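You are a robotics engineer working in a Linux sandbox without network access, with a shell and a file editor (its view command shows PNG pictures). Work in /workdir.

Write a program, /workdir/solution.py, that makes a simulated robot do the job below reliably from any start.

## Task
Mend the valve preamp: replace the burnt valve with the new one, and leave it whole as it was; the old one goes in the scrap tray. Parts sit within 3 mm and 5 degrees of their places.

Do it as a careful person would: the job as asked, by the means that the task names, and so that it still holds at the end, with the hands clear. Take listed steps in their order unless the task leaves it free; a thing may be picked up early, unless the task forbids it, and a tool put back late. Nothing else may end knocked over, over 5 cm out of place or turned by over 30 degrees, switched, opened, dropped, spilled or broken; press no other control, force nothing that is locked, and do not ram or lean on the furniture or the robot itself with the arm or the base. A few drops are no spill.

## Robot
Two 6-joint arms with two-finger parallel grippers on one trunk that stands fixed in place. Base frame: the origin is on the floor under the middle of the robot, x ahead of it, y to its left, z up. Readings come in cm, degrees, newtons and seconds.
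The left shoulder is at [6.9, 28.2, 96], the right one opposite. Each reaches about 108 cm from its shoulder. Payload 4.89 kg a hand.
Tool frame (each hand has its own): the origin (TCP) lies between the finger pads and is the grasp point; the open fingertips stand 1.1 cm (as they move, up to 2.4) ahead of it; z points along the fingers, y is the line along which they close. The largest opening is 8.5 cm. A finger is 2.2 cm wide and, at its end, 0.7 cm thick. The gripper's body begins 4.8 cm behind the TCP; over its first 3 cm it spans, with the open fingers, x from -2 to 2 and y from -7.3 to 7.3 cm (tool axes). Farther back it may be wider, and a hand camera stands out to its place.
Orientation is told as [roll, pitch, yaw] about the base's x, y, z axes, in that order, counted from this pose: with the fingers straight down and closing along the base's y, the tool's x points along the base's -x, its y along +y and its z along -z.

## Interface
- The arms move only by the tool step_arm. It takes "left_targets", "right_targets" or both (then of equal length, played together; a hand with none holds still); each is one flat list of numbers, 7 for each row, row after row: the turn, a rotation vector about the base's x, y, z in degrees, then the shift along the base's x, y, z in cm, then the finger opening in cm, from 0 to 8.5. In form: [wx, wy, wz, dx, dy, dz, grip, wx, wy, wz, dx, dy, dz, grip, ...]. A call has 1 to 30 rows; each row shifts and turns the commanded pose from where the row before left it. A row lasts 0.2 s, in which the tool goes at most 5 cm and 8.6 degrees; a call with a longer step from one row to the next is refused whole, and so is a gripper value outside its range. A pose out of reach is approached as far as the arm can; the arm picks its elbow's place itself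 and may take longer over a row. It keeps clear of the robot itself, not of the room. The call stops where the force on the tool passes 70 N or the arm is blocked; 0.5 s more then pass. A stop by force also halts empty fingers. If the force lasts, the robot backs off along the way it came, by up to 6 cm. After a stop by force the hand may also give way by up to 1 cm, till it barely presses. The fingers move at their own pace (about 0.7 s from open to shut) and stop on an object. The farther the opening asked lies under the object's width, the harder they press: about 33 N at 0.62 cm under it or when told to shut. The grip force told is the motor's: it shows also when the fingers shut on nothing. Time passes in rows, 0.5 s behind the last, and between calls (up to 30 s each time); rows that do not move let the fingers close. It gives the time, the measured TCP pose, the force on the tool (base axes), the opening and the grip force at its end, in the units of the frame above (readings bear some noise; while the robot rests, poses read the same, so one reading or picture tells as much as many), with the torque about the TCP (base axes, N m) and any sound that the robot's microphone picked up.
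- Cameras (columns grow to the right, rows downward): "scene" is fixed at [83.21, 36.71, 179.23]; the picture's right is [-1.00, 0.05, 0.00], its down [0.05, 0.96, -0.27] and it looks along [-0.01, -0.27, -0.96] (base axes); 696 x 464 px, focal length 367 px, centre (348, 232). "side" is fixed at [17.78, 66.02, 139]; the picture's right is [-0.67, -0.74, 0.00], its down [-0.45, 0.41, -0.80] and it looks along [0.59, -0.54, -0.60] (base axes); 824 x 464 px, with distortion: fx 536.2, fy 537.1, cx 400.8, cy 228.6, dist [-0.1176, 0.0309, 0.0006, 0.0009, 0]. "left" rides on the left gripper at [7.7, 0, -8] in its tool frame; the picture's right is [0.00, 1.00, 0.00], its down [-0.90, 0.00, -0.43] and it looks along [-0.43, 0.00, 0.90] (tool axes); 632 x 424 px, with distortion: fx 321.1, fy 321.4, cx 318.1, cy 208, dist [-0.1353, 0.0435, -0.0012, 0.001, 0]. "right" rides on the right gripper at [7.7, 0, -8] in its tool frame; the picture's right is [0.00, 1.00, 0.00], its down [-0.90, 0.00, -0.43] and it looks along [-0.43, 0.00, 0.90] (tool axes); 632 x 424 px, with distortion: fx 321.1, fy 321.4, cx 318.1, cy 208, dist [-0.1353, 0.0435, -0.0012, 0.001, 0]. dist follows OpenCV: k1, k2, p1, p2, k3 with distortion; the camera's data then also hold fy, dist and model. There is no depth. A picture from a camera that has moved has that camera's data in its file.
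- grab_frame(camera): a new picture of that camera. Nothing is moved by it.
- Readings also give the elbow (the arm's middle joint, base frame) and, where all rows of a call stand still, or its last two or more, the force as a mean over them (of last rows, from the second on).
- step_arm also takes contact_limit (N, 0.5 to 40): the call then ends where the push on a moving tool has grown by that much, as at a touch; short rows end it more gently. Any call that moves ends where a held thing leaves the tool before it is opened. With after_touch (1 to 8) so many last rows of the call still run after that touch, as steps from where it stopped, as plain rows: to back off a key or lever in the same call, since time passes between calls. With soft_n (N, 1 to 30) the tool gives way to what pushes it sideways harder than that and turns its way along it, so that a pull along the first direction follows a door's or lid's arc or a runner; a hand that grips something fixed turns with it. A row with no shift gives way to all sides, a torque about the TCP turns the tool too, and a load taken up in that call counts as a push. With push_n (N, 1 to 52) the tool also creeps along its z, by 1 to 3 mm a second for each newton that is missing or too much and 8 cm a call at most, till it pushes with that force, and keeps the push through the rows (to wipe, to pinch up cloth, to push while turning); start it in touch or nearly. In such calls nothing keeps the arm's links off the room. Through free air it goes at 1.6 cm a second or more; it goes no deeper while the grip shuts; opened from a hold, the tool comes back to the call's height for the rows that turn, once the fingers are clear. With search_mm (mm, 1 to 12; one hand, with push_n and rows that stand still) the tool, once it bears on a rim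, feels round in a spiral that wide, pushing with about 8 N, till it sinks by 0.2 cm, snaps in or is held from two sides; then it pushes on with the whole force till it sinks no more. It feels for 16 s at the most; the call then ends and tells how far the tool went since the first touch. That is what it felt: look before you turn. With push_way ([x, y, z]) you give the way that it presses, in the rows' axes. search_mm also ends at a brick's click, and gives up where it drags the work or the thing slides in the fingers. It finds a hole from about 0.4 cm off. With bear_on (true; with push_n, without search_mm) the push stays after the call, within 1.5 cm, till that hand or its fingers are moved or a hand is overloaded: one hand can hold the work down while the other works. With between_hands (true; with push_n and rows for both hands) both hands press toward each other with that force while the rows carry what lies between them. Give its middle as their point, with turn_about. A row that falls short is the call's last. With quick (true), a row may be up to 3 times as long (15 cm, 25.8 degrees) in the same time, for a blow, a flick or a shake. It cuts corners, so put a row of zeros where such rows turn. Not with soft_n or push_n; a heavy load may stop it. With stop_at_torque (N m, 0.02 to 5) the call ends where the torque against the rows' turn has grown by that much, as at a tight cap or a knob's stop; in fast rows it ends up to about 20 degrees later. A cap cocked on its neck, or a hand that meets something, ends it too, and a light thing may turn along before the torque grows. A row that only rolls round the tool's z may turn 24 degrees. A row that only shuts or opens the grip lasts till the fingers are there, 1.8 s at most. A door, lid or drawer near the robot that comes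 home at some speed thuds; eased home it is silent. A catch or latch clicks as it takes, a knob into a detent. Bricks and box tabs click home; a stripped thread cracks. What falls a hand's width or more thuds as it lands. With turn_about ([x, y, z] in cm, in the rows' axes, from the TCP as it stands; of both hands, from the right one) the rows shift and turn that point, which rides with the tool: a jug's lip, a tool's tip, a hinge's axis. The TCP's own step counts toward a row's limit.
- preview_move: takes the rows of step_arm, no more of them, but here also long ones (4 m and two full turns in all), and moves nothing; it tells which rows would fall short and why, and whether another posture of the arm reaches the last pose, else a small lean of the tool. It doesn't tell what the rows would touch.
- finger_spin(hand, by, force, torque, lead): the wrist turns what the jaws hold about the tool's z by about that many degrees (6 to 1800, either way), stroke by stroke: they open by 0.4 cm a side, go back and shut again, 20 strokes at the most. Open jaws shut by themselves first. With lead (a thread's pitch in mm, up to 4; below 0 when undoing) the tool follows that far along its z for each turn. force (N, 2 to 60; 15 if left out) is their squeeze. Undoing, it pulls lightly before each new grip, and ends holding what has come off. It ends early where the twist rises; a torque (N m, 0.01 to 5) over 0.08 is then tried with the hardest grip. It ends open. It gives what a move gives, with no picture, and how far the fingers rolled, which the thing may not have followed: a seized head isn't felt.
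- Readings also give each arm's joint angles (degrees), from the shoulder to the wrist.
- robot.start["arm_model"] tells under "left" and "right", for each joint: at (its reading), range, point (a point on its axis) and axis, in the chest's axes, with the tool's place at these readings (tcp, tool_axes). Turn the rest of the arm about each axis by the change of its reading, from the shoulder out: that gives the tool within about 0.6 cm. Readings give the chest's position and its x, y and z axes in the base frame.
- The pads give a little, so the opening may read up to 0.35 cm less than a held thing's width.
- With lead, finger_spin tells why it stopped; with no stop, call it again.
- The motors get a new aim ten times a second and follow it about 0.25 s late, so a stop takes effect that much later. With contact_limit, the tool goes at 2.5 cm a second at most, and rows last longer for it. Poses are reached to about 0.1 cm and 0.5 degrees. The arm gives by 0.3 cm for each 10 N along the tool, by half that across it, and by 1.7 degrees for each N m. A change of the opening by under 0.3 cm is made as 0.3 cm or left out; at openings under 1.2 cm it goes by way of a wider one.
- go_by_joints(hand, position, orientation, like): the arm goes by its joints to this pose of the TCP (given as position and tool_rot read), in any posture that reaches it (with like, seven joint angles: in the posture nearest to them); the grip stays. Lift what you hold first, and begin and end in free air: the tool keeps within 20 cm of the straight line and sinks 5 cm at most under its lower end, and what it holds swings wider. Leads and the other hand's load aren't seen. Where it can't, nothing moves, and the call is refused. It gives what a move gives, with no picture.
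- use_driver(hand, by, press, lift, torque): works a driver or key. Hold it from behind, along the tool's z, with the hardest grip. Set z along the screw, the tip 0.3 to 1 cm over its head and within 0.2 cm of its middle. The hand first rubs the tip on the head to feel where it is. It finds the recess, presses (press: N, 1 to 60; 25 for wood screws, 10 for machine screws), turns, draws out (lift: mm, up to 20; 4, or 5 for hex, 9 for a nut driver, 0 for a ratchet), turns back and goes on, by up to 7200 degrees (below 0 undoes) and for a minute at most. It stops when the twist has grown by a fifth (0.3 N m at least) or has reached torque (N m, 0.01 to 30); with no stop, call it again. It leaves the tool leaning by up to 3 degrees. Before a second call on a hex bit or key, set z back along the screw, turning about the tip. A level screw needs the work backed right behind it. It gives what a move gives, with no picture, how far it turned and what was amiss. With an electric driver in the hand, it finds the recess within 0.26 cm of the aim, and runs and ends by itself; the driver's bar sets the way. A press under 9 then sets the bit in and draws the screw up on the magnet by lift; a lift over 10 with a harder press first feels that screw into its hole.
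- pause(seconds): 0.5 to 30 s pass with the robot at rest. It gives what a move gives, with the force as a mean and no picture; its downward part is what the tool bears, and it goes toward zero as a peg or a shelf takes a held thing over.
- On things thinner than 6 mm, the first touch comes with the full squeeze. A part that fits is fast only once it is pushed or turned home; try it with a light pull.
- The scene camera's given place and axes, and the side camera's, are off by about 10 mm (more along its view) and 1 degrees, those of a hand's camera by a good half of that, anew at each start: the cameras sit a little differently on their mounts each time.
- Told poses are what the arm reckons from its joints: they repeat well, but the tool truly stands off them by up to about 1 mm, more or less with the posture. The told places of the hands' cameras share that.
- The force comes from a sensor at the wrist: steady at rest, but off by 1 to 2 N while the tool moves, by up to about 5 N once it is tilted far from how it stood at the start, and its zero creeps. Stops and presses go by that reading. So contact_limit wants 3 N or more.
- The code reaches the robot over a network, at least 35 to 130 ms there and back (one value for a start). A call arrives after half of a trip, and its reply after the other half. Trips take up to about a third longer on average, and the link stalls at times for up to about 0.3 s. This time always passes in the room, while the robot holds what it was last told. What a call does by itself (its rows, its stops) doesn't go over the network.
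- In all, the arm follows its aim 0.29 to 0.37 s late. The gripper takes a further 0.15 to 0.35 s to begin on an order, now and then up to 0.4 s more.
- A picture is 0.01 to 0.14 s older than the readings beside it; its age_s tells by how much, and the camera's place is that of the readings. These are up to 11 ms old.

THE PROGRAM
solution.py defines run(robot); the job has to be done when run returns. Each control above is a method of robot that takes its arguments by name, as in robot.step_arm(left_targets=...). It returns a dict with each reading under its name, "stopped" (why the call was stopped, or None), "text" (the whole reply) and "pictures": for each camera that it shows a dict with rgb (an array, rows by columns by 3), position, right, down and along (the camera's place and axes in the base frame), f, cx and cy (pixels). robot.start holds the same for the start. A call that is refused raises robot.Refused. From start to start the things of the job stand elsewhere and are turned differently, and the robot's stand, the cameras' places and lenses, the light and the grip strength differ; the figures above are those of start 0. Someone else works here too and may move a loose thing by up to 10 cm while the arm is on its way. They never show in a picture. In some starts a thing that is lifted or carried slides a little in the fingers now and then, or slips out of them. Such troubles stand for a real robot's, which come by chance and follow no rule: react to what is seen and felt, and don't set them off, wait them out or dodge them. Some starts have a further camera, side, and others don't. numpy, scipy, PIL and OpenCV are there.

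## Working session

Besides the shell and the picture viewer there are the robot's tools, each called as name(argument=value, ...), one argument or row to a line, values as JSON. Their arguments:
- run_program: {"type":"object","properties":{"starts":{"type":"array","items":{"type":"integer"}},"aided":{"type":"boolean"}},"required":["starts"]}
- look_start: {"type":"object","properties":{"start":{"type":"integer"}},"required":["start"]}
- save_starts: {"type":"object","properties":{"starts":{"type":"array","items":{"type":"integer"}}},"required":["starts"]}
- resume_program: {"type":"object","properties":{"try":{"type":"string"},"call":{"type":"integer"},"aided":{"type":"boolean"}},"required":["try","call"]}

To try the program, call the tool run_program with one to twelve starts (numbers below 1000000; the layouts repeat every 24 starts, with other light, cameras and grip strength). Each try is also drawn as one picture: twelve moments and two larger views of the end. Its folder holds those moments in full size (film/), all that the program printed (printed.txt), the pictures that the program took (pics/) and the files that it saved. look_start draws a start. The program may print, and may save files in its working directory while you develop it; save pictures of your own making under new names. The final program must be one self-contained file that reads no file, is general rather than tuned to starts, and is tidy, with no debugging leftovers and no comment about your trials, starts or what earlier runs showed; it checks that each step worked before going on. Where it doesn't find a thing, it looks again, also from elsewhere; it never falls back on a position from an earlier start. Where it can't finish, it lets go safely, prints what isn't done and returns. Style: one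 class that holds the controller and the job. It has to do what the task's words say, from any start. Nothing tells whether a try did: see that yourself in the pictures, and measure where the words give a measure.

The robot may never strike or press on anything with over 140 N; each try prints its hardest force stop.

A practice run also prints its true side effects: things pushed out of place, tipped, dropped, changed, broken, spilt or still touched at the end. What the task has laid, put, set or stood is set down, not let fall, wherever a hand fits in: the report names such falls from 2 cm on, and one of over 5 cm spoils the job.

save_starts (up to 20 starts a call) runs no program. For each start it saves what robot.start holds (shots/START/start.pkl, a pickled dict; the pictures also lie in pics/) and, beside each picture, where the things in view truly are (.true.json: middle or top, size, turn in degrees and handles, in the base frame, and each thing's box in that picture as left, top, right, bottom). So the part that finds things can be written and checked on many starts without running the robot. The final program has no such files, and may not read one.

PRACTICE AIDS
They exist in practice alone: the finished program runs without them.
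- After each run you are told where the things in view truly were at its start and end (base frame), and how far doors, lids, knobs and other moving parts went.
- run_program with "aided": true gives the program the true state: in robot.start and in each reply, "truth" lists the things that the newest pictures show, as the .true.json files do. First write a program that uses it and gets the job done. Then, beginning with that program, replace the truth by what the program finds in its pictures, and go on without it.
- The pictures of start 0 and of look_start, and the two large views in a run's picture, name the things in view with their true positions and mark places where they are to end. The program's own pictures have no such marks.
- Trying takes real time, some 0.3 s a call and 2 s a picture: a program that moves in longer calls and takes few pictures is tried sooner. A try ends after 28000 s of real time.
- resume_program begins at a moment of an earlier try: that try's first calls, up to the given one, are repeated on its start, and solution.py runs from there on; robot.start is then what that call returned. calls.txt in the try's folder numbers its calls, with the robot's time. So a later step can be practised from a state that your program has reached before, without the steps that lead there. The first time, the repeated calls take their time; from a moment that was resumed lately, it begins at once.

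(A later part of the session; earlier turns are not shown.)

```bash
cd /workdir && sed -n 48,95p src/10_arm.py; cat src/25_fit.py src/30_survey.py
```

```text
        arm = self.arms[hand]
        swing, shoulder, elbow, pitch, lean, spin = np.moveaxis(np.radians(joints)[..., None], -2, 0)
        out = np.cos(swing) * X + np.sin(swing) * Y
        across = np.cross(Z, out)

        def along(angle):
            return np.sin(angle) * out + np.cos(angle) * Z

        bend = arm.base + arm.upper * along(shoulder)
        end = bend + arm.fore * along(shoulder + elbow)
        link = along(pitch + np.pi / 2)
        wrist = end + arm.side * across + arm.wrist * link
        tool_z = np.sin(lean) * across - np.cos(lean) * along(pitch)
        tool_x = -np.cos(spin) * link - np.sin(spin) * np.cross(tool_z, link)
        pose = frame(wrist + arm.tool * tool_z, np.stack([tool_x, np.cross(tool_z, tool_x), tool_z], -1))
        return pose, np.stack([bend, end, end + arm.side * across, wrist], -2)

    def tool(self, hand):
        angles = Rotation.from_euler("xyz", self.reply[hand + "_tool_rot"], degrees=True)
        return frame(self.reply[hand + "_position"], angles.as_matrix() @ TOOL_DOWN)

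    def force(self, hand):
        return np.array(self.reply[hand + "_wrist_force"], float)

    def width(self, hand):
        return self.reply[hand + "_width"]

    # ------------------------------------------------------------------ clearance

    @staticmethod
    def fingertip(opening):
        """How far the fingertips stand ahead of the TCP: they swing on links."""
        return np.sqrt(5.749 ** 2 - (opening / 2 - 0.57) ** 2) - 3.33

    def hand_balls(self, opening):
        """Balls (x, y, z, radius) in the tool frame that fill the gripper and its camera."""
        tip, pad = self.fingertip(opening), opening / 2
        finger = [(x, pad + y, tip - 0.1 - back, 0.1) for x, y, back in
                  product((-1, 0, 1), (0.1, 0.6), (0, 0.9, 1.8, 2.7, 3.5))]
        finger += [(x, pad + 1.0, tip - back, 0.3) for x, back in product((-0.4, 0.4), (1.0, 2.0, 3.0))]
        finger += [(x, pad + 0.8, tip - 4.4, 0.8) for x in (-1.15, 0, 1.15)]
        for share, x in product((0, 0.33, 0.67, 1), (-0.8, 0.8)):
            knuckle = np.array([x, pad + 2.5, tip - 5.1, 0.8])
            finger.append(knuckle + share * (np.array([x, 6.2, tip - 10.0, 0.8]) - knuckle))
        body = [(0, y, z, 2.0) for y, z in ((-1, -6.8), (1, -6.8), (-2.6, -8.5), (2.6, -8.5))]
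        body += [(0, 0, z, 4.1) for z in (-12.6, -16, -20)]
        body += [(8.2, y, -10, 2.2) for y in (-0.8, 0.8)] + [(5.5, 0, -11.8, 1.2)]
        body += [(-4.2, y, z, 1.6) for y, z in product((-0.7, 0.7), (-9.6, -11.3))]

    # ------------------------------------------------------------------ matching outlines

    def uncovered(self, view):
        """The pixels that the camera's own fingers and palm leave free."""
        free = np.zeros(view.rgb.shape[:2], np.uint8)
        free[3:-3, 3:-3] = 1
        if view.tool is not None:
            tip, pad = self.fingertip(view.opening), view.opening / 2
            for side, block in product((-1, 1), (((-1.1, 1.1), (pad, pad + 1.4), (tip, tip - 4)),
                                                 ((-2, 2.1), (pad - 0.1, pad + 3.4), (tip - 3.9, tip - 6.5)),
                                                 ((-2, 2.1), (0, pad + 1), (-4.6, -7)))):
                corners = carry(view.tool, np.array(list(product(*block))) * (1, side, 1))
                cv2.fillConvexPoly(free, cv2.convexHull(self.project(view, corners).round().astype(np.int32)), 0)
        return cv2.erode(free, np.ones((3, 3))).astype(np.float32)

    def in_sight(self, view, points, solids=()):
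        seen = self.sample(self.uncovered(view), self.project(view, points)) > 0.99
        for solid in solids:
            seen[seen] = ~hides(solid, points[seen], self.eye(view)[:3, 3])
        return seen

    @staticmethod
    def tones(rgb):
        """Brightness and hue on a scale where grain is even; a change of hue counts for more."""
        root = np.sqrt(rgb + 4)
        grey = root.mean(axis=-1, keepdims=True)
        return np.concatenate([grey, 1.7 * (root - grey)], axis=-1)

    def edge_field(self, view, blur):
        """For each pixel the direction of its edge, as a vector of twice the angle and a length up to one."""
        tone = cv2.GaussianBlur(self.tones(view.rgb), (0, 0), 0.9) * np.float32([1, 0.6, 0.6, 0.6])
        dx, dy = (cv2.Sobel(tone, -1, *order) / 8 for order in ((1, 0), (0, 1)))
        field = np.dstack([np.sum(dx * dx - dy * dy, axis=-1), np.sum(2 * dx * dy, axis=-1)])
        field *= (self.uncovered(view) / (np.sum(dx * dx + dy * dy, axis=-1) + 0.05))[..., None]
        return cv2.GaussianBlur(field, (0, 0), blur)

    def scores(self, views, part, poses, slack):
        """How well the part's outline runs along the pictures' edges at each pose, give or take slack cm."""
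        outline = outline_at(part, poses[0]).T.astype(np.float32)
        points, along = outline[:3] + outline[9:] * outline[6:9], outline[3:6]
        total, count = np.zeros(len(poses)), np.zeros(len(poses))
        for view in views:
            eye, middles = self.eye(view), carry(poses, [part.size[2] / 2 * Z])[:, 0]
            seen = np.flatnonzero(self.in_sight(view, middles))
            if len(seen) == 0:
                continue
            scale = view.focal[0] / np.median(np.linalg.norm(middles[seen] - eye[:3, 3], axis=1))
            field = self.edge_field(view, max(0.5, slack * scale))
            for chunk in np.array_split(seen, 1 + len(seen) // 800):
                local = np.linalg.inv(eye) @ (facing(poses[chunk], eye[:3, 3]) if part.round else poses[chunk])
                axes, origin = (local[:, :3, i].astype(np.float32).swapaxes(0, 1) for i in (slice(3), slice(3, 4)))
                (x, y, z), (u, v, w) = axes @ points + origin, axes @ along
                x, y = x / z, y / z
                u, v, spread = u - x * w, v - y * w, np.minimum(x * x + y * y, 4)
                spread = 1 + spread * (float(view.dist[0]) + float(view.dist[1]) * spread)
                columns, rows = (float(f) * spread * at + float(c) for f, at, c in zip(view.focal, (x, y), view.middle))
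                found = cv2.remap(field, columns, rows, cv2.INTER_LINEAR)
                total[chunk] += np.mean((found[..., 0] * (v * v - u * u) - found[..., 1] * 2 * u * v)
                                        / (u * u + v * v + 1e-6), axis=1)
            count[seen] += 1
        return total / np.maximum(count, len(views) / 2)

    def contour(self, view, outline, pose):
        """Where an outline's points lie for this camera, and their directions."""
        points = carry(pose, outline[:, :3])
        along, outward = outline[:, 3:6] @ pose[:3, :3].T, outline[:, 6:9] @ pose[:3, :3].T
        across = unit(np.cross(along, points - self.eye(view)[:3, 3]))
        across *= np.where(np.sum(across * outward, axis=1) < 0, -1, 1)[:, None]
        return points + outline[:, 9:] * across, along

    def best_slide(self, view, pixels, normal, slide):
        """The shift in the picture that lays most of an outline on edges."""
        tone = cv2.GaussianBlur(self.tones(view.rgb), (0, 0), 1.2)
        shifts = self.ground((0, 0), slide, max(1.0, slide / 20), 0)[..., :2].reshape(-1, 1, 2)
        change = self.sample(tone, pixels + shifts + 1.5 * normal) - self.sample(tone, pixels + shifts - 1.5 * normal)
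        return shifts[np.argmax(np.minimum(np.linalg.norm(change, axis=-1), 1.0).sum(axis=1))]

    def match_edges(self, view, points, along, slide, reach):
        """For each point: the nearest strong edge across its line, that line's normal, the edge's weight."""
        pixels = self.project(view, points)
        ahead = unit(self.project(view, points + 0.01 * along) - pixels)
        normal = ahead[:, ::-1] * (1, -1)
        if slide:
            pixels = pixels + self.best_slide(view, pixels, normal, slide)
        steps = np.arange(-reach - 1, reach + 1.01, 0.5)
        comb = (pixels[:, None, None] + steps[:, None, None] * normal[:, None, None]
                + np.arange(-2, 3)[:, None] * ahead[:, None, None])
        tone = self.tones(self.sample(view.rgb, comb).mean(axis=2))
        strength, steps = np.linalg.norm(tone[:, 2:] - tone[:, :-2], axis=-1), steps[1:-1]
        peaks = (strength[:, 1:-1] >= strength[:, :-2]) & (strength[:, 1:-1] >= strength[:, 2:])
        merit = peaks * np.sqrt(strength[:, 1:-1]) * np.exp(-0.5 * (steps[1:-1] / (0.8 * reach)) ** 2)
        best, row = np.argmax(merit, axis=1) + 1, np.arange(len(points))
        before, at, after = (strength[row, best + i] for i in (-1, 0, 1))
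        offset = steps[best] + 0.25 * (after - before) / np.maximum(2 * at - before - after, 1e-6)
        weight = np.clip((at - 0.12) / 0.5, 0, 1) * peaks.any(axis=1)
        return pixels + np.clip(offset, -reach, reach)[:, None] * normal, normal, weight

    def fit(self, views, thing, pose, free, rounds, solids=(), fingers=(), axes=np.eye(3)):
        """Move a thing till its outline lies on edges in the views; with matched fingers, the cameras too.

        free tells how far it may be off along and about the axes. Each round tells how many pixels
        the whole outline may slide, and how far each point then looks for its edge.
        Gives the pose and the share of the outline that found an edge."""
        free, pivot = np.asarray(free, float), frame(carry(pose, thing.size[2] / 2 * Z), axes)
        loose, within, change, share = np.flatnonzero(free), np.linalg.inv(pivot) @ pose, np.zeros(6), 0.0
        cameras = HANDS if fingers else ()
        for slide, reach in rounds:
            matches = list(fingers)
            for view in views:
                turned = facing(pose, self.eye(view)[:3, 3]) if thing.round else pose
                points, along = self.contour(view, outline_at(thing, pose), turned)
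                seen = self.in_sight(view, points, solids)
                if seen.any():
                    matches.append((view, True, carry(np.linalg.inv(pose), points[seen]),
                                    *self.match_edges(view, points[seen], along[seen], slide, reach)))
            if not matches:
                return pose, 0.0

            def misfit(values):
                change[loose] = values[:len(loose)]
                self.mount.update(zip(cameras, values[len(loose):].reshape(-1, 6).copy()))
                moved = nudged(pivot, change) @ within
                return np.concatenate(
                    [weight * np.sum((self.project(view, carry(moved, at) if moves else at) - found) * normal, axis=1)
                     for view, moves, at, found, normal, weight in matches]
                    + [0.3 * change[loose] / free[loose]] + [0.3 * self.mount[camera] for camera in cameras])

            guess = np.concatenate([change[loose]] + [self.mount[camera] for camera in cameras])
            result = least_squares(misfit, guess, loss="cauchy", f_scale=0.15 + 0.15 * reach + 0.1 * slide, max_nfev=15)
            weights = np.concatenate([match[-1] for match in matches])
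            errors = np.abs(misfit(result.x)[:len(weights)])
            share = np.mean((weights > 0.3) & (errors < weights))
            pose = nudged(pivot, change) @ within
        return pose, share

    # ------------------------------------------------------------------ the survey

    def survey(self):
        """Look at the preamp and the desk round it from several sides with each hand."""
        for hand in HANDS:
            out = unit((self.amp[:3, 3] - self.arms[hand].base) * (1, 1, 0))
            aside = np.cross(out, Z) * self.arms[hand].sense
            middle = carry(self.amp, (0, 0, DECK[2]))
            for shift, sight, spin in ((6 * aside - 3 * out, 0.9 * out, 0), (3 * aside, 0.3 * out + 0.4 * aside, -80),
                                       (8 * aside + 3 * out, 0.3 * out, 0), (6 * aside, 0.2 * out - 0.4 * aside, 80),
                                       (5 * aside, 0 * out, 160), (24 * aside + 2 * out, -0.1 * aside, 80),
                                       (24 * aside - 2 * out, 0.3 * out + 0.2 * aside, 0)):
                self.views.append(self.look(hand, middle + shift, 36, sight - Z, spin * self.arms[hand].sense))

    def finger_outline(self, opening):
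        """The light side faces of both fingers, in the tool frame."""
        tip, pad = self.fingertip(opening), opening / 2
        lines = [((0.1, -0.5), (0.1, -3.4), (-1, 0), 0.38), ((0.62, -0.5), (0.62, -3.4), (1, 0), 0.38),
                 ((0.2, -0.27), (0.52, -0.27), (0, 1), 0.08), ((0.2, -3.69), (0.52, -3.69), (0, -1), 0.08)]
        return np.vstack([edge(*((1.1, side * (pad + y), tip + z) for y, z in ends), (0, side * out, ahead), step=step)
                          for side in (-1, 1) for *ends, (out, ahead), step in lines])

    def centre_camera(self, hand):
        """Shift a hand's camera on its mount till it sees the fingers' faces lighter than what is round them."""
        views, ticks = [view for view in self.views if view.camera == hand], np.arange(-2.4, 2.45, 0.08)
        first, outline = views[0], self.finger_outline(views[0].opening)[::2]
        grey = np.log(np.median([view.rgb for view in views], axis=0).mean(axis=-1) + 8)
        grey, scores = cv2.GaussianBlur(grey, (0, 0), 1.2), []
        shifts = np.stack(np.meshgrid(ticks, ticks, ticks), -1).reshape(len(ticks), -1, 1, 3)
        sides = [carry(first.tool, outline[:, :3] + by * outline[:, 6:9]) for by in (-0.08, 0.08)]
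        for layer in shifts @ first.told[:3, :3].T:
            inside, outside = (self.sample(grey, self.project(first, side - layer, first.told)) for side in sides)
            scores.append(np.clip(inside - outside, -0.3, 0.3).sum(axis=1))
        self.mount[hand] = np.append(shifts.reshape(-1, 3)[np.argmax(scores)], np.zeros(3))

    def match_fingers(self):
        """The fingers' edges in the survey, as fit takes them."""
        contours = [(view, *self.contour(view, self.finger_outline(view.opening), view.tool)) for view in self.views]
        return [(view, False, points, *self.match_edges(view, points, along, 0, 4)) for view, points, along in contours]

    def calibrate(self):
        """Measure the preamp's pose, and how the hands' cameras sit, from its edges and the fingers'."""
        sharp = SimpleNamespace(outline=preamp_outline(SOCKETS), size=DECK, round=False)
        rough = SimpleNamespace(outline=np.vstack([sharp.outline, rectangle(SOCKETS[1] + CAGE[2] * Z, CAGE)]),
                                size=DECK, round=False)
        for hand in HANDS:
            self.centre_camera(hand)
        for thing, rounds in ((rough, ((56, 6), (24, 5), (10, 4))), (sharp, ((4, 3), (0, 2), (0, 1.5)))):
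            hiding = preamp_solids(self.amp) + [box(self.amp @ frame(SOCKETS[1]), CAGE - (0, 0, 1.3))]
            self.amp, share = self.fit(self.views, thing, self.amp, (2, 2, 1, 0, 0, 3), rounds, hiding,
                                       self.match_fingers())
        self.desk = self.amp[2, 3]
        return share

    def find_preamp(self):
        """Spot the preamp in the scene camera's picture, then measure it with the hands' cameras."""
        view = self.view_of("scene", self.robot.start["pictures"]["scene"])
        for _ in range(3):
            self.amp, self.views = self.spot_preamp(view)[1], []
            self.survey()
            if self.calibrate() > 0.8 or self.calibrate() > 0.6:
                self.fixed = preamp_solids(self.amp)
                self.give_seat(self.cage, SOCKETS[1])
                return
            self.mount = {camera: np.zeros(6) for camera in self.mount}
            self.desk = USUAL_DESK_HEIGHT
            for hand in HANDS:
                self.stand_aside(hand)
            view = self.snap("scene")
        raise RuntimeError("the preamp was not found")

    def give_seat(self, part, place):
        part.seat, part.seated = frame(place), True
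        part.pose = self.amp @ part.seat

    def find_burnt(self):
        """The burnt valve shows a brown top through its shield, the sound ones a silver top."""
        tops = carry(self.amp, SOCKETS + (VALVE_SEAT + 5.7) * Z)
        spots = tops[:, None] + np.vstack([arc(0 * Z, radius, 16)[:, :3] for radius in (0.15, 0.3, 0.45)])
        brown = np.zeros(len(SOCKETS))
        for distance in (28, 22, 34):
            view = self.look(self.nearer(tops[1]), tops[1], distance)
            red, _, blue = np.moveaxis(self.sample(view.rgb, self.project(view, spots)), -1, 0)
            brown += np.median(np.log((red + 6) / (blue + 6)), axis=1)
            if np.diff(np.sort(brown))[-1] > 0.2:
                self.socket = int(np.argmax(brown))
                self.fixed = preamp_solids(self.amp, self.socket)
                self.give_seat(self.shield, SOCKETS[self.socket])
                self.give_seat(self.burnt, SOCKETS[self.socket] + VALVE_SEAT * Z)
                self.new.seat = self.burnt.seat
                return
        raise RuntimeError("no valve looks burnt")

    def nearer(self, point):
        if self.hold is not None:
            return self.hold.hand
        return min(HANDS, key=lambda hand: np.linalg.norm(self.arms[hand].base - point))
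```

```bash
cd /workdir && cat src/35_map.py src/40_find.py
```

```text
    # ------------------------------------------------------------------ the map of the desk

    def tint(self, view):
        """For each pixel, how far its brightness and its hue are from those of the desk's top."""
        logs = np.log(cv2.medianBlur(cv2.GaussianBlur(view.rgb, (0, 0), 0.8), 5) + 6)
        around = self.ground(self.amp[:3, 3], 45, 0.7, self.desk).reshape(-1, 3)
        around = around[self.in_sight(view, around, self.solids())]
        if self.map is None:
            around = around[np.argsort(distance_to(box(self.amp, DECK), around))[:1500]]
        else:
            around = around[self.look_up(self.map.bare, around) > 0.99]
        change = logs - np.median(self.sample(logs, self.project(view, np.vstack([around, self.amp[:3, 3]]))), axis=0)
        grey = change.mean(axis=-1)
        return np.dstack([grey, np.linalg.norm(change - grey[..., None], axis=-1)])

    def look_up(self, layer, points):
        return self.sample(layer, (points[..., 1::-1] - self.map.cells[0, 0, 1::-1]) / MAP_STEP)

    def draw_map(self):
        """Mark where the survey saw the desk's top bare, and carve out what may stand on the rest."""
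        self.map = None
        cells = self.ground(self.amp[:3, 3], 48, MAP_STEP, self.desk)
        seen = np.array([self.in_sight(view, cells, self.solids()) for view in self.views])
        tints = np.array([self.sample(self.tint(view), self.project(view, cells)) for view in self.views])
        like = seen & (tints[..., 1] < 0.055) & (tints[..., 0] < 0.4) & (tints[..., 0] > -0.55)
        bare = ndimage.binary_opening(like.sum(axis=0) >= np.maximum(0.55 * seen.sum(axis=0), 2), np.ones((5, 5)))
        labels = ndimage.label(bare)[0]
        sizes = np.bincount(labels.ravel()) * MAP_STEP ** 2
        bare &= np.isin(labels, labels[(distance_to(box(self.amp, DECK), cells) < 6) & (sizes[labels] > 40)])
        if not bare.any():
            raise RuntimeError("the desk's top cannot be made out")
        back = cells @ self.amp[:3, 0]
        counts, bins = np.histogram(back[bare], np.arange(back.min(), back.max(), 0.6))
        ledge = back - bins[np.argmax(counts > 0.4 * counts.max())]
        self.map = SimpleNamespace(cells=cells, ledge=ledge, bare=np.float32(bare & (ledge > 0.5)),
                                   through=np.zeros((len(MAP_LEVELS) - 1,) + bare.shape, bool),
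                                   empty=(ledge < 0.5) | (distance_to(box(self.amp, DECK), cells) < 0.8))
        self.carve(self.views)

    def carve(self, views):
        """Clear the space through which the views see the desk's top."""
        grid = self.map
        top = cv2.dilate(grid.bare, np.ones((13, 13)))
        for view in views:
            grey, hue = np.moveaxis(self.tint(view), -1, 0)
            other = cv2.morphologyEx(np.uint8((hue > 0.11) | (grey > 0.5) | (grey < -0.9)), cv2.MORPH_OPEN, np.ones((2, 2)))
            clear = 1 - cv2.morphologyEx(np.float32(other), cv2.MORPH_CLOSE, np.ones((7, 7)))
            eye = self.eye(view)[:3, 3]
            for through, level in zip(grid.through, MAP_LEVELS):
                doubtful = ~through & ~grid.empty
                points = grid.cells[doubtful] + level * Z
                behind = eye + (points - eye) * (eye[2] - self.desk) / max(eye[2] - self.desk - level, 0.1)
                seen = self.sample(clear, self.project(view, points)) * self.look_up(top, behind) > 0.5
                seen[seen] = self.in_sight(view, behind[seen], self.solids())
                through[doubtful] = seen
        height = np.append(0, MAP_LEVELS[1:])[np.cumprod(~grid.through, axis=0).sum(axis=0)] * ~grid.empty
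        grid.height = np.maximum(height, TALLEST * ndimage.binary_closing(height > 15, np.ones((15, 15))))
        self.update_map()

    def update_map(self):
        """Leave the parts to their own shapes, and tell for each level how far off the nearest thing is."""
        grid = self.map
        for part in self.parts:
            if part.pose is not None:
                apart = distance_to(self.shape(part), grid.cells + (self.middle(part)[2] - self.desk) * Z)
                grid.empty |= (apart < (0.25 if part.round else 0.7)) | (apart < 1.3) & (grid.height < 1.3)
        grid.height = grid.height * ~grid.empty
        grid.apart = [MAP_STEP * (cv2.distanceTransform(np.uint8(grid.height < level), cv2.DIST_L2, 5).clip(0.5, 200) - 0.5)
                      for level in MAP_LEVELS[1:]]

    def clutter_distance(self, points):
        """Distance of points from what the map shows; before there is one, from all that might be."""
        high = points[..., 2] - self.desk
        if self.map is None:
            return high - TALLEST
        gap = np.full(high.shape, np.inf)
        for apart, level in zip(self.map.apart, MAP_LEVELS[1:]):
            gap = np.minimum(gap, np.hypot(self.look_up(apart, points), np.maximum(high - level, 0)))
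        return gap

    # ------------------------------------------------------------------ finding the parts

    def support(self, spots):
        """Spots on the desk, raised to the deck or the tray's floor where these lie over them."""
        level = np.where(distance_to(box(self.amp, DECK), spots + Z) < 0, DECK[2], 0.0)
        if self.tray.pose is not None:
            level[distance_to(self.shape(self.tray), spots + Z) < 0] = TRAY_FLOOR
        return spots + level[..., None] * Z

    @staticmethod
    def resting(part, spots, headings, tilt=0):
        """Poses of a part that stands, leans or lies with its middle over each spot, turned each way."""
        axes = turn(Z, np.asarray(headings, float)) @ turn(Y, tilt)
        foot = np.abs(turn(Y, tilt)[2]) @ part.size / 2 * Z - part.size[2] / 2 * axes[..., 2]
        return frame(spots[:, None] + foot, axes).reshape(-1, 4, 4)

    @staticmethod
    def middle(part, pose=None):
        pose = part.pose if pose is None else pose
        return pose[..., :3, 3] + part.size[2] / 2 * pose[..., :3, 2]

    def sharpen(self, views, part, pose, spans, step, twist, axes=np.eye(3)):
        """The best pose, and its score, on a grid that spans so far along and about the axes."""
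        ticks = [size * np.arange(-(span // size), span // size + 1) for span, size in zip(spans, [step] * 3 + [twist] * 3)]
        changes, pivot = np.array(list(product(*ticks))), frame(self.middle(part, pose), axes)
        moves = frame(changes[:, :3], Rotation.from_rotvec(changes[:, 3:], degrees=True).as_matrix())
        poses = pivot @ moves @ np.linalg.inv(pivot) @ pose
        scores = self.scores(views, part, poses, 0.4 * step)
        return poses[np.argmax(scores)], scores.max()

    def candidates(self, views, part, poses, count):
        """The likeliest few of the poses, each at a place of its own and made more exact."""
        scores, found = self.scores(views, part, poses, 0.2), []
        for _ in range(count):
            best = poses[np.argmax(scores)]
            scores[np.linalg.norm(self.middle(part, poses) - self.middle(part, best), axis=1) < 2] = -1
            found.append(self.sharpen(views, part, best, (0.5, 0.5, 0, 0, 0, 9), 0.15, 3))
        return sorted(found, key=lambda entry: -entry[1])

    def red_patch(self, views):
        """The tray's likely pose: it is the widest red patch on the desk."""
        cells = self.map.cells[::2, ::2]
        seen = np.array([self.in_sight(view, cells + Z) for view in views])
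        red, green, _ = np.moveaxis([self.sample(view.rgb, self.project(view, cells + Z)) for view in views], -1, 0)
        share = np.sum(seen * (red > 1.8 * green + 10), axis=0) / np.maximum(seen.sum(axis=0), len(views) / 3)
        share = ndimage.uniform_filter(share, 15)
        spots = self.ground(cells[np.unravel_index(np.argmax(share), share.shape)], 2.5, 0.5, self.desk)
        poses = self.resting(self.tray, spots.reshape(-1, 3), range(0, 180, 6))
        return self.candidates(views, self.tray, poses, 1)

    def pale_bars(self, views):
        """Poses at which a valve may lie: where the views show a pale bar with a bright end on the desk."""
        cells = self.map.cells + VALVE[0] / 2 * Z
        seen = np.array([self.in_sight(view, cells, self.solids([self.new])) for view in views])
        grey, hue = np.moveaxis([self.sample(self.tint(view), self.project(view, cells)) for view in views], -1, 0)
        pale = np.sum(seen * np.clip(grey / 0.8, 0, 1) * np.clip(2.4 - 10 * hue, 0, 1), axis=0) / np.maximum(seen.sum(axis=0), 1)
        patch, headings, scores = self.ground((0, 0), 4.5, MAP_STEP, 0), range(0, 360, 10), []
        for way in headings:
            along, across, _ = np.moveaxis(patch @ turn(Z, way), -1, 0)
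            apart = np.hypot(np.maximum(np.abs(along) - 2, 0), across)
            dome, body, around = (cv2.filter2D(pale, -1, area / area.sum()) for area in (
                np.hypot(along - 1.9, across) < 0.8, (np.abs(across) < 0.55) & (np.abs(along + 1) < 1.8), np.abs(apart - 1.7) < 0.4))
            scores.append(np.minimum(dome - 1.5 * around, 2.5 * (body - around)) + 0.5 * (dome - 1.5 * around))
        best = np.max(scores, axis=0) * (ndimage.uniform_filter(self.map.bare, 27) > 0.2)
        best -= 0.05 * np.maximum(distance_to(box(self.amp, DECK), cells) - 18, 0)
        best -= sum(0.3 * (ndimage.maximum_filter(self.map.height, size) > 13) for size in (17, 27))
        found = []
        for _ in range(5):
            cell = np.unravel_index(np.argmax(best), best.shape)
            pose = self.resting(self.new, self.map.cells[cell][None], [headings[np.argmax(scores, axis=0)[cell]]], 90)[0]
            pose, score = self.sharpen(views, self.new, pose, (0.65, 0.65, 0, 0, 0, 16), 0.15, 4)
            found.append((pose, best[cell] + 2 * score))
            best[np.linalg.norm(cells - cells[cell], axis=-1) < 4] = -1
        return sorted(found, key=lambda entry: -entry[1])[:3]

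    def outlines_near(self, views, part, reach):
        """Likely poses of a part that has fallen or been moved: at its seat, or in free room near where it last was."""
        spots = self.support(self.ground(self.middle(part, part.last), reach, 0.5, self.desk).reshape(-1, 3))
        spots, found = spots[self.gaps(spots + 1.1 * Z) > 0.2], []
        if part.round:
            manners = (0, [0]), (90, range(0, 360, 15))
        else:
            ways = heading(part.last[:3, 1]) - 90 + np.arange(-60, 61, 6)
            manners = [(0, ways)] + [(tilt, ways[5:-5]) for tilt in (48, -48, 70, -70, 90, -90)]
        core = np.unique(list(product((-1, 1), repeat=3)) * np.maximum(part.size / 2 - 1.45, 0), axis=0)
        for tilt, ways in manners:
            poses = [self.resting(part, spots, [way], tilt) for way in ways]
            poses = np.concatenate([at[self.gaps(carry(at, core + part.size[2] / 2 * Z)).min(axis=1) > 0.2] for at in poses])
            found += self.candidates(views, part, poses, 1 + part.round) if len(poses) else []
        if part.seat is not None:
            found += self.candidates(views, part, shifted(self.amp @ part.seat, np.outer(np.arange(0, 2, 0.15), Z)), 1)
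        return sorted(found, key=lambda entry: -entry[1])[:4]

    def guesses(self, views, part, reach):
        found = self.red_patch(views) if part is self.tray else self.pale_bars(views) if part is self.new else []
        if part.last is not None and part is not self.tray:
            near = self.outlines_near(views, part, reach)
            found = near[:1] + found[:2] + near[1:]
        return [pose for pose, _ in found]

    def measure(self, views, part, pose):
        """A part's pose from close views, its score, and whether it rests askew."""
        hiding, rounds = self.solids([part]), ((0, 4), (0, 2.5), (0, 2))
        swing = 8 if not part.round else 180 if is_lying(pose) else 0
        pose, _ = self.sharpen(views, part, pose, (1.5, 1.5, 0, 0, 0, swing), 0.375, 8)
        free, score = self.sharpen(views, part, shifted(pose, 0.4 * Z), (0.4, 0.4, 0.61, 12, 12, 6), 0.2, 6)
        free, _ = self.fit(views, part, free, (0.5, 0.5, 0.5, 8, 8, 0 if part.round else 8), rounds, hiding, axes=free[:3, :3])
        lying, middle = part.round and is_lying(free), self.middle(part, free)
        spot = self.support(np.array([[*middle[:2], self.desk]]))
        level = self.resting(part, spot, [heading(free[:3, 2 if lying else 0])], 90 * lying)[0]
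        if angle_between(level[:3, 2], free[:3, 2]) > 7 or abs(self.middle(part, level)[2] - middle[2]) > 0.5:
            return free, score, True
        return self.fit(views, part, level, (0.5, 0.5, 0, 0, 0, 8 * bool(swing)), rounds, hiding)[0], score, False

    def examine(self, part, guesses):
        """Look closely, from two sides, at each guessed pose till the part is found; whether it was."""
        while guesses:
            part.pose = guesses[0]
            middle = self.middle(part)
            hand = self.nearer(middle)
            way = part.pose[:3, 2] if is_lying(part.pose) else np.cross(middle - self.arms[hand].base, Z)
            try:
                views = [self.look(hand, middle, 11 + part.size.max(), side * unit(way * (1, 1, 0)) - Z, part=part)
                         for side in (0.45, -0.45)]
            finally:
                part.pose = None
            here = np.linalg.norm(self.middle(part, np.array(guesses)) - middle, axis=1) < 3.5
            pose, score, askew = max((self.measure(views, part, guess) for guess in compress(guesses, here)),
                                     key=lambda entry: entry[1])
            if score > MATCH:
                part.pose, part.askew = pose, askew
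                self.views += views
                self.carve(views)
                return True
            guesses = list(compress(guesses, ~here))
        return False

    def find(self, part):
        """Find a part: in the survey if it was never seen, else round its last place, and then farther afield."""
        part.pose, part.seated = None, False
        if part.last is None and self.examine(part, self.guesses(self.views, part, 0)):
            return
        middle = self.amp[:3, 3] if part.last is None else np.array([*self.middle(part, part.last)[:2], self.desk + 3])
        for reach, distance, way in ((12, 29, Y), (16, 34, X), (24, 42, Y)):
            views = [self.look(self.nearer(middle), middle, distance, side * way - Z) for side in (0.35, 0, -0.35)]
            if self.examine(part, self.guesses(views, part, reach)):
                return
        raise RuntimeError(f"the {part.name} was not found")

    def confirm(self, part, view):
        """Check in one more picture that a part is still at its pose, and take up a small difference."""
        swing, reach = 6 * (not part.round or is_lying(part.pose)), 0.5 if part is self.cage else 1.5
        pose, score = self.sharpen([view], part, part.pose, (reach, reach, 0, 0, 0, swing), 0.12, 2)
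        # The cage's bars repeat, so it still matches fairly well when it has been pushed along its length.
        pushed = self.sharpen([view], part, pose, (0.25, 10 * (part is self.cage), 0, 0, 0, 0), 0.12, 2, pose[:3, :3])[1]
        if score < max(0.85 * MATCH, pushed - 0.08):
            self.failed.append(view.tool)
            part.last, part.pose = part.pose, None
            raise RuntimeError(f"the {part.name} is not where it was")
        part.pose = self.fit([view], part, pose, (0.3, 0.3, 0, 0, 0, swing), ((0, 3), (0, 2)), self.solids([part]))[0]
```

```bash
cd /workdir && cat src/50_plan.py src/60_hand.py
```

```text
    # ------------------------------------------------------------------ choosing grasps and places

    def grips(self, part):
        """Ways to hold a part, cheapest first: the tool's pose in its frame, the width held, the opening to come with."""
        radius, length, ways = part.size[0] / 2, part.size[2], []
        for tilt, side in product((0, 10, 20, 30, 45, 60, 70, 80, 90, 100, 110, 120, 135), (1, -1)):
            if not part.round and tilt > 30 or tilt == 0 and side < 0:
                continue
            # On a round part the pads reach past its axis as far as the desk allows when it lies, or a little less.
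            sine, cosine = np.sin(np.radians(tilt)), abs(np.cos(np.radians(tilt)))
            for spin, offset, short in product((0,) if part.round else (90, 270),
                                               (0, 0.7, -0.7, 1.4, -1.4, -2.0) if tilt >= 60 else (0,),
                                               (0, 0.25, 0.5) if 45 < tilt < 135 else (0,)):
                depth = (radius - 0.25 - short - 1.1 * cosine) / sine if part.round and tilt >= 30 else 0.0
                axes = turn(Z, spin) @ turn(Y, side * tilt) @ TOOL_DOWN
                point = (length / 2 + offset) * Z + (depth - self.fingertip(2 * radius)) * axes[:, 2]
                ways.append((frame(point, axes), 2 * radius, abs(offset) + 4 * short + tilt / 200))
        for side, offset, short in product((1, -1), (0, 0.6, -0.6), (0, 0.35)) if part.lies else ():
            point = (radius - 0.25 - short - self.fingertip(length), offset, length / 2)
            ways.append((frame(point, np.stack([side * Y, side * Z, X], -1)), length, 6 + abs(offset) + 2 * short))
        grips = [SimpleNamespace(part=part, pose=pose, width=width, opening=width + play, pinch=False,
                                 cost=cost + extra + 2.5 * self.end_on(part, pose))
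                 for pose, width, cost in ways for play, extra in ((1.6, 0.0), (0.8, 1.6))]
        return sorted(grips + self.pinches() * (part is self.cage), key=lambda grip: grip.cost)

    def pinches(self):
        """Grips for a cage that has tipped over: on its end plate, with one finger in the wide gap next to it."""
        poses = [frame((0, CAGE[1] / 2 + 0.1, CAGE[2]), turn(Y, tilt) @ turn(Z, spin) @ TOOL_DOWN)
                 @ frame((1.7 - self.fingertip(0)) * Z) for tilt, spin in product(range(-40, 41, 20), (0, 180))]
        return [SimpleNamespace(part=self.cage, pose=pose, width=0.3, opening=1.3, pinch=True, cost=9.0) for pose in poses]

    @staticmethod
    def end_on(part, pose):
        """Whether the hand's camera would see no more than the dome of a valve that is held so."""
        return part.lies and angle_between((pose @ CAMERA)[:3, 3] - part.size[2] / 2 * Z, Z) < 30

    @staticmethod
    def spins(part, poses):
        """For each pose of a part, all that are the same to it."""
        if not part.round:
            return poses[:, None]
        return facing(poses, poses[:, :3, 3] + (0.01, 0, 1))[:, None] @ frame(axes=turn(Z, np.arange(0, 360, 7.5)))

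    def tool_poses(self, hand, grip, poses, rise):
        """For each pose of a part, the tool poses that hold it so, and how awkward it is to rise from each."""
        tools = self.spins(grip.part, poses) @ grip.pose
        tilt, slope = angle_between(tools[..., :3, 2], -Z), np.abs(angle_between(tools[..., :3, 1], Z) - 90)
        usable = (tilt < 80) & (slope < 25)
        costs = np.where(usable, (tilt / 45) ** 2 + slope / 8, np.inf)
        joints, room = self.joints_for(hand, tools[usable])
        room = np.minimum(room, self.joints_for(hand, shifted(tools[usable], rise * Z))[1])
        costs[usable] += np.where(room > 0, np.maximum(15 - room, 0) / 10 + np.abs(joints[:, 5]) / 400, np.inf)
        for failed in self.failed:
            costs += 3 * (np.abs(tools - failed)[..., :2, :].max(axis=(-2, -1)) < 0.6)
        return tools, costs

    def tightness(self, hand, grip, tools):
        """The cost of how near the hand comes to other things, open or shut, at each tool pose."""
        gap = np.minimum(*(self.clearance(hand, tools, at, [grip.part]) for at in (grip.opening, grip.width)))
        return np.where(gap > 0.15, np.interp(gap, (0.15, 0.45, 1), (3.5, 1.1, 0)), np.inf)

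    def easiest(self, hand, grip, poses, costs, rise, like=None):
        """The cost, and the tool pose, of the easiest way to hold the part at one of the poses.

        With like, a tool pose that was chosen before, that one is kept if it still serves."""
        tools, awkward = self.tool_poses(hand, grip, poses, rise)
        tools, costs = tools.reshape(-1, 4, 4), np.ravel(awkward + np.asarray(costs)[:, None])
        if like is not None:
            costs += 10 * np.abs(tools - like).max(axis=(1, 2))
        order = np.argsort(costs)[:min(240, np.isfinite(costs).sum())]
        for first in range(0, len(order), 60):
            batch = order[first:first + 60]
            total = costs[batch] + self.tightness(hand, grip, tools[batch])
            if np.isfinite(total.min()):
                return total.min(), tools[batch[np.argmin(total)]]
        return np.inf, None

    def choose_grip(self, part, places, rise):
        """The hand and grip that take the part most easily from where it is to one of its places, or None."""
        best, least, (goals, costs) = None, np.inf, places(part)
        for grip, hand in product(self.grips(part), HANDS):
            if grip.cost + np.min(costs) > least:
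                break
            cost, take = self.easiest(hand, grip, part.pose[None], [grip.cost], max(HOVER, part.lift))
            if cost + np.min(costs) < least:
                cost += self.easiest(hand, grip, goals, costs, rise)[0]
                if cost < least:
                    best, least = SimpleNamespace(**vars(grip), hand=hand, take=take, effort=cost), cost
        return best

    def seating_costs(self, part, poses):
        """How hard it would be to take a lying part from each of the poses straight to its seat."""
        least = np.full(len(poses), 10.0)
        for grip, hand in product([grip for grip in self.grips(part) if 0.2 < grip.cost < 0.33], HANDS):
            tools, costs = self.tool_poses(hand, grip, poses, HOVER)
            tools, costs = tools[np.arange(len(poses)), np.argmin(costs, axis=1)], costs.min(axis=1)
            costs += grip.cost + self.easiest(hand, grip, *self.seat_place(part), part.lift)[0]
            better = costs < least
            least[better] = np.minimum(least[better], costs[better] + self.tightness(hand, grip, tools[better]))
        return least

    def parking(self, part):
        """Poses on bare desk, clear of the work and of the desk's edge, at which a part can be put by; and their costs.

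        What is laid down is laid so that it can go from there to its seat."""
        cells, lying = self.map.cells, part.lies or part.round and is_lying(part.last if part.pose is None else part.pose)
        inland = MAP_STEP * cv2.distanceTransform(np.uint8(self.map.bare), cv2.DIST_L2, 5)
        room = np.float32(self.gaps(cells + Z, [part]))
        crowding = np.maximum(4 - inland, 0) + np.maximum(7 - room, 0) * 0.4
        crowding += 0.8 * np.maximum(part.size[2] - self.map.ledge, 0)
        for other in (self.new, self.tray):
            if other is not part and other.pose is not None and not other.seated:
                crowding += np.maximum(12 - distance_to(self.shape(other), cells + Z), 0) * (0.3 if other.round else 0.1)
        crowding += 0.06 * np.linalg.norm(cells - carry(self.amp, (-12, 0, 0)), axis=-1)
        crowding = np.float32(np.where((inland > 1.9) & (room > 3.2), crowding, 1000))
        step = 7 if lying else 3
        spots = cells[::step, ::step][crowding[::step, ::step] < 1000]
        ways = heading(self.amp[:3, 0]) + np.arange(0, 360, 20 if lying else 360 if part.round else 15)
        poses, balls = self.resting(part, spots, ways, 90 * lying), self.body(part)
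        costs = self.look_up(crowding, carry(poses, balls if lying else balls[balls[:, 2] < 1.1])).max(axis=1)
        order = np.argsort(costs)[:min(1500 if lying else 500, np.sum(costs < 100))]
        if len(order) == 0:
            raise RuntimeError(f"there is no room on the desk for the {part.name}")
        poses, costs = poses[order], costs[order] - costs.min()
        return poses, costs + self.seating_costs(part, poses) if lying else costs

    def tray_places(self, part):
        """Poses in which a valve lies in the tray, and their costs."""
        spots = carry(self.tray.pose, self.ground((0, 0), 1.2, 1.2, TRAY_FLOOR).reshape(-1, 3))
        poses = self.resting(part, spots, heading(self.tray.pose[:3, 0]) + np.arange(0, 360, 15), 90)
        ends = carry(np.linalg.inv(self.tray.pose) @ poses, self.body(part))[..., :2]
        margin = (TRAY[:2] / 2 - np.abs(ends)).min(axis=(1, 2))
        return poses[margin > 2.2], 0.5 * (3.5 - margin[margin > 2.2])

    def seat_place(self, part):
        return (self.amp @ part.seat)[None], np.zeros(1)

    # ------------------------------------------------------------------ handling

    def pick(self, grip):
        """Look once more at a part that is loose, take hold of it and lift it clear."""
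        hand, part, planned = grip.hand, grip.part, grip.part.pose
        self.stand_aside(HANDS[hand == "left"])
        self.set_opening(hand, OPEN)
        self.go_over(hand, grip.take, HOVER)
        if not part.seated:
            self.confirm(part, self.snap(hand))
        take, rise = part.pose @ np.linalg.inv(planned) @ grip.take, part.lift if self.over_seat(part) else 3.0
        if np.linalg.norm(take[:3, 3] - grip.take[:3, 3]) > 0.6:
            raise RuntimeError("it has moved")
        self.set_opening(hand, grip.opening)
        way = -take[:3, 2] if grip.pinch else Z
        self.follow(hand, [shifted(take, (HOVER - 1.5) * way)])
        blocked = self.lower(hand, take[2, 3], 6, way) > take[2, 3] + 0.3
        if not blocked:
            self.follow(hand, [take])
            self.set_opening(hand, 0)
        part.last, part.pose, part.seated = part.pose, None, False
        if blocked or abs(self.width(hand) - grip.width) > 0.45:
            self.set_opening(hand, grip.opening)
            self.follow(hand, [shifted(take, HOVER * way)], pace=3.0)
            self.failed.append(take)
            raise RuntimeError("the fingers did not get round it")
        if part is self.shield:
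            grip.pose = np.linalg.inv(part.last) @ take
        self.hold = grip
        self.rise(hand, 1.0, pace=0.5)
        self.rise(hand, rise - 1.0, pace=2.0)

    def go_over(self, hand, pose, rise):
        """Travel to a point over a chosen tool pose; if there is no way, that pose is shunned from then on."""
        try:
            self.travel(hand, shifted(pose, rise * Z))
        except RuntimeError:
            self.failed.append(pose)
            raise

    def over_seat(self, part):
        return np.linalg.norm(self.middle(part)[:2] - (self.amp @ part.seat)[:2, 3]) < 3

    def held_pose(self):
        return self.tool(self.hold.hand) @ np.linalg.inv(self.hold.pose)

    def lose_hold(self):
        self.hold.part.last, self.hold = self.held_pose(), None

    def let_go(self, rise):
        """Open the fingers a little and rise off the part, which stays as it is."""
        grip = self.hold
        grip.part.pose = self.held_pose()
        self.lose_hold()
        self.set_opening(grip.hand, grip.opening)
        self.rise(grip.hand, rise, pace=2.0)

    def check_hold(self, view):
        """See whether the part has slid between the pads, a little any way or far down, and reckon with that."""
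        grip, part, axes = self.hold, self.hold.part, view.tool[:3, :3]
        if self.end_on(part, grip.pose):
            return
        expected = view.tool @ np.linalg.inv(grip.pose)
        blur = 0.31 if part.lies else 0.21
        seen, kept = self.sharpen([view], part, expected, (blur, 0.11, blur, 0, 0, 0), 0.1, 2, axes)
        downs = unit(np.linspace(-grip.take[2, :3], -axes[2], 7) * (1, 0, 1))
        far = (np.arange(1, 3.7, 0.1)[:, None, None] * downs).reshape(-1, 1, 3) + np.outer((-0.1, 0, 0.1), X)
        slides = np.vstack([self.ground((0, 0), 1, 0.1, 0).reshape(-1, 3)[:, (0, 2, 1)], far.reshape(-1, 3)])
        poses = shifted(expected, (slides + Y * (axes[:, 1] @ (seen - expected)[:3, 3])) @ axes.T)
        scores = self.scores([view], part, poses, 0.05) - 0.02 * np.linalg.norm(slides, axis=-1)
        slid, score = self.sharpen([view], part, poses[np.argmax(scores)], (0.11, 0.11, 0.11, 0, 0, 0), 0.1, 2, axes)
        if score > kept + 0.1:
            grip.pose = np.linalg.inv(slid) @ view.tool

    def place_for(self, places, rise, like=None):
        """The tool pose for the easiest of the places; a little over it if the fingers would touch first."""
        grip = self.hold
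        poses, costs = places(grip.part)
        for over in (0, 0.5, 1.0):
            give = self.easiest(grip.hand, grip, shifted(poses, over * Z), costs, rise, like)[1]
            if give is not None:
                return shifted(give, -over * Z)
        raise RuntimeError("it cannot be brought there as it is held")

    def bring_over(self, places, rise, like=None):
        """Carry the held part over the easiest of its places and look; the tool pose that puts it there."""
        hand, give = self.hold.hand, self.place_for(places, rise, like)
        for _ in range(3):
            self.go_over(hand, give, rise)
            view = self.snap(hand)
            self.check_hold(view)
            if places == self.tray_places:
                self.check_tray(view)
            planned, give = give, self.place_for(places, rise, give)
            if np.linalg.norm(give[:3, 3] - planned[:3, 3]) < 0.5 and np.abs(give - planned)[:3, :3].max() < 0.03:
                self.follow(hand, [shifted(give, rise * Z)])
                return give
        raise RuntimeError("it does not keep still in the fingers")

    def put_down(self, places):
        """Lower the held part till the desk or the tray bears it, let go, and see that it stays there."""
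        hand, part = self.hold.hand, self.hold.part
        give = self.bring_over(places, PUT_HOVER)
        early = self.lower(hand, give[2, 3] - 3.0, 3.5) - give[2, 3]
        if early > 1.0:
            # Either something lies there or the part hangs lower than was thought: allow for both.
            self.map.bare[np.linalg.norm(self.map.cells - self.middle(part, self.held_pose()), axis=-1) < 6] = 0
            self.hold.pose = self.hold.pose @ frame(early * give[2, :3])
            self.rise(hand, PUT_HOVER)
            raise RuntimeError("it met something before it was down")
        planned = give @ np.linalg.inv(self.hold.pose)
        self.let_go(HOVER)
        part.pose, part.askew = planned, False
        self.set_opening(hand, OPEN)
        self.confirm(part, self.snap(hand))

    def check_tray(self, view):
        try:
            self.confirm(self.tray, view)
        except RuntimeError:
            self.find(self.tray)

    def put_in_seat(self):
        """Lower the held part into its seat, let go and push it home."""
        hand, part, self.heard = self.hold.hand, self.hold.part, ""
        turned_as_before = self.amp @ part.seat @ self.hold.pose if part is self.shield else None
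        give = self.bring_over(self.seat_place, part.lift, turned_as_before)
        rest = give[2, 3] + part.loose
        if part is self.new:
            # The pins go in by only half a centimetre, so the socket's rim is touched first, for its height.
            beside = shifted(give, 0.55 * give[:3, 1])
            self.follow(hand, [shifted(beside, 1.6 * Z)])
            rest = self.lower(hand, rest - 0.5, 4) - SOCKET_DEPTH
            self.follow(hand, [shifted(at, (rest + 1.0 - give[2, 3]) * Z) for at in (beside, give)])
        if not self.feel_in(hand, rest):
            self.rise(hand, part.lift, pace=1.0)
            raise RuntimeError("it does not find its way in")
        offset = (self.tool(hand)[:3, 3] - give[:3, 3]) * (1, 1, 0)
        self.let_go(HOVER)
        part.pose = self.amp @ part.seat
        if "snap" not in self.heard:
            self.press(hand, part, offset)
        part.seated = True

    def feel_in(self, hand, rest):
        """Lower the tool to the height at which its part rests in the seat, feeling round where it meets a rim."""
        for _ in range(5):
            proud = self.lower(hand, rest - 0.7, 5) - rest
            if proud < 0.2:
                return True
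            start = self.tool(hand)
            self.send(hand, [np.zeros(6)] * 2, push_n=10, search_mm=5, push_way=[0, 0, -1])
            went = (self.tool(hand) - start)[:3, 3]
            snug = "held from two sides" in self.reply["text"] and np.linalg.norm(went) < 0.12
            if "snap" in self.heard or snug and proud < 1:
                return True
            if went[2] > -0.15:
                self.follow(hand, [shifted(at, 0.3 * Z) for at in (self.tool(hand), shifted(start, -0.12 * unit(went)))])
        return False

    def press(self, hand, part, offset):
        """Push on the part's top with the fingertips, harder and harder, till it snaps home."""
        top = carry(part.pose, part.size[2] * Z) + offset
        tools = []
        for tilt, spin in product((0, 6, -6, 12, -12, 20, -20), range(0, 360, 15) if part.round else (90, 270)):
            axes = part.pose[:3, :3] @ turn(Z, spin) @ turn(Y, tilt) @ TOOL_DOWN
            lowest = -1.1 * np.sign(tilt and axes[2, 0]) * bool(part.press)
            tools.append(frame(top - axes @ (lowest, 0, self.fingertip(part.press)), axes))
        tools = np.array(tools)
        joints, room = self.joints_for(hand, shifted(tools, 2 * Z))
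        free = (room > 0) & (self.clearance(hand, tools, part.press, [part, self.new]) > 0.5)
        if not free.any():
            raise RuntimeError("its top is out of reach")
        cost = angle_between(tools[:, :3, 2], -Z) + np.abs(joints[:, 5] - self.joints_for(hand, self.tool(hand))[0][5]) / 100
        touch = tools[np.argmin(np.where(free, cost, np.inf))]
        self.set_opening(hand, part.press)
        self.travel(hand, shifted(touch, 2.5 * Z))
        idle = self.force(hand)[2]
        proud = self.lower(hand, touch[2, 3] - 0.7, 4) - touch[2, 3]
        for _ in range(20):
            if abs(proud) > 0.5 or "snap" in self.heard or self.force(hand)[2] - idle > HARDEST_PUSH:
                break
            self.send(hand, [(0, 0, 0, 0, 0, -0.2)])
        self.follow(hand, [shifted(touch, 3 * Z)], pace=1.0)
        if "snap" not in self.heard:
            # The socket keeps a valve or a shield in line, but the cage may stand anywhere on its clips.
            part.last = shifted(part.pose, max(proud, 0) * Z)
            part.pose = part.last if part.round else None
            raise RuntimeError("it does not snap home")

    def plan_move(self, part, places):
        """The grip to take a part with, and whether it goes straight to its place, not by way of the desk."""
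        rise = part.lift if places == self.seat_place else PUT_HOVER
        to_seat = angle_between(part.pose[:3, 2], Z) > 20 and places == self.seat_place
        direct = None if to_seat and part.askew else self.choose_grip(part, places, rise)
        if direct is None or to_seat and direct.effort > 4:
            relay = self.choose_grip(part, self.parking, PUT_HOVER)
            if relay is not None and (direct is None or relay.effort + 1 < direct.effort):
                return relay, False
        if direct is None:
            part.last, part.pose, part.seated = part.pose, None, False
            raise RuntimeError("no hand can get at it")
        return direct, True

    def move_part(self, part, places, arrived):
        """Take a part to one of its places. Where that goes wrong, find it again or take hold anew."""
        for _ in range(TRIES):
            try:
                if self.hold is not None:
                    self.put_down(self.parking)
                    part.last, part.pose = part.pose, None
                if part.pose is None:
                    self.find(part)
                if arrived(part):
                    return
                grip, direct = self.plan_move(part, places)
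                self.pick(grip)
                if direct and places == self.seat_place:
                    self.put_in_seat()
                else:
                    self.put_down(places if direct else self.parking)
                if arrived(part):
                    return
            except RuntimeError as trouble:
                print(f"{part.name}: {trouble}")
        raise RuntimeError(f"the {part.name} could not be moved to its place")

    # ------------------------------------------------------------------ the job

    def look_round(self):
        self.find_preamp()
        self.draw_map()
        self.find(self.tray)
        self.find(self.new)
        self.draw_map()

    def off_preamp(self, part):
        balls = carry(part.pose, self.body(part))
        return distance_to(box(self.amp, DECK + (0, 0, 20)), balls).min() > 2.5 and not self.in_tray(part)

    def in_tray(self, part):
        return distance_to(self.shape(self.tray), self.middle(part)) < 0

    def take_off(self, part):
        self.move_part(part, self.parking, self.off_preamp)

    def scrap(self, part):
        self.move_part(part, self.tray_places, self.in_tray)

    def put_on(self, part):
        self.move_part(part, self.seat_place, lambda part: part.seated)

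    def run(self):
        steps = [("look at the work", self.look_round),
                 ("take off the cage", lambda: self.take_off(self.cage)),
                 ("find the burnt valve", self.find_burnt),
                 ("take off its shield", lambda: self.take_off(self.shield)),
                 ("put the burnt valve in the scrap tray", lambda: self.scrap(self.burnt)),
                 ("plug in the new valve", lambda: self.put_on(self.new)),
                 ("put the shield back", lambda: self.put_on(self.shield)),
                 ("put the cage back", lambda: self.put_on(self.cage))]
        try:
            while steps:
                steps[0][1]()
                steps.pop(0)
            print("The preamp is mended.")
        except (RuntimeError, self.robot.Refused) as trouble:
            print(f"Stopped, because {trouble}. Not done: {'; '.join(name for name, _ in steps)}.")
        self.clear_hands()

    def clear_hands(self):
        """Set down what is still held, and take both arms out of the way."""
        with suppress(RuntimeError):
            if self.hold is not None:
                self.put_down(self.parking)
        with suppress(RuntimeError):
            if self.hold is not None:
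                self.lower(self.hold.hand, self.desk, 3.5)
                self.let_go(HOVER)
        for hand in HANDS:
            with suppress(RuntimeError):
                self.stand_aside(hand)


def run(robot):
    ValveJob(robot).run()
```

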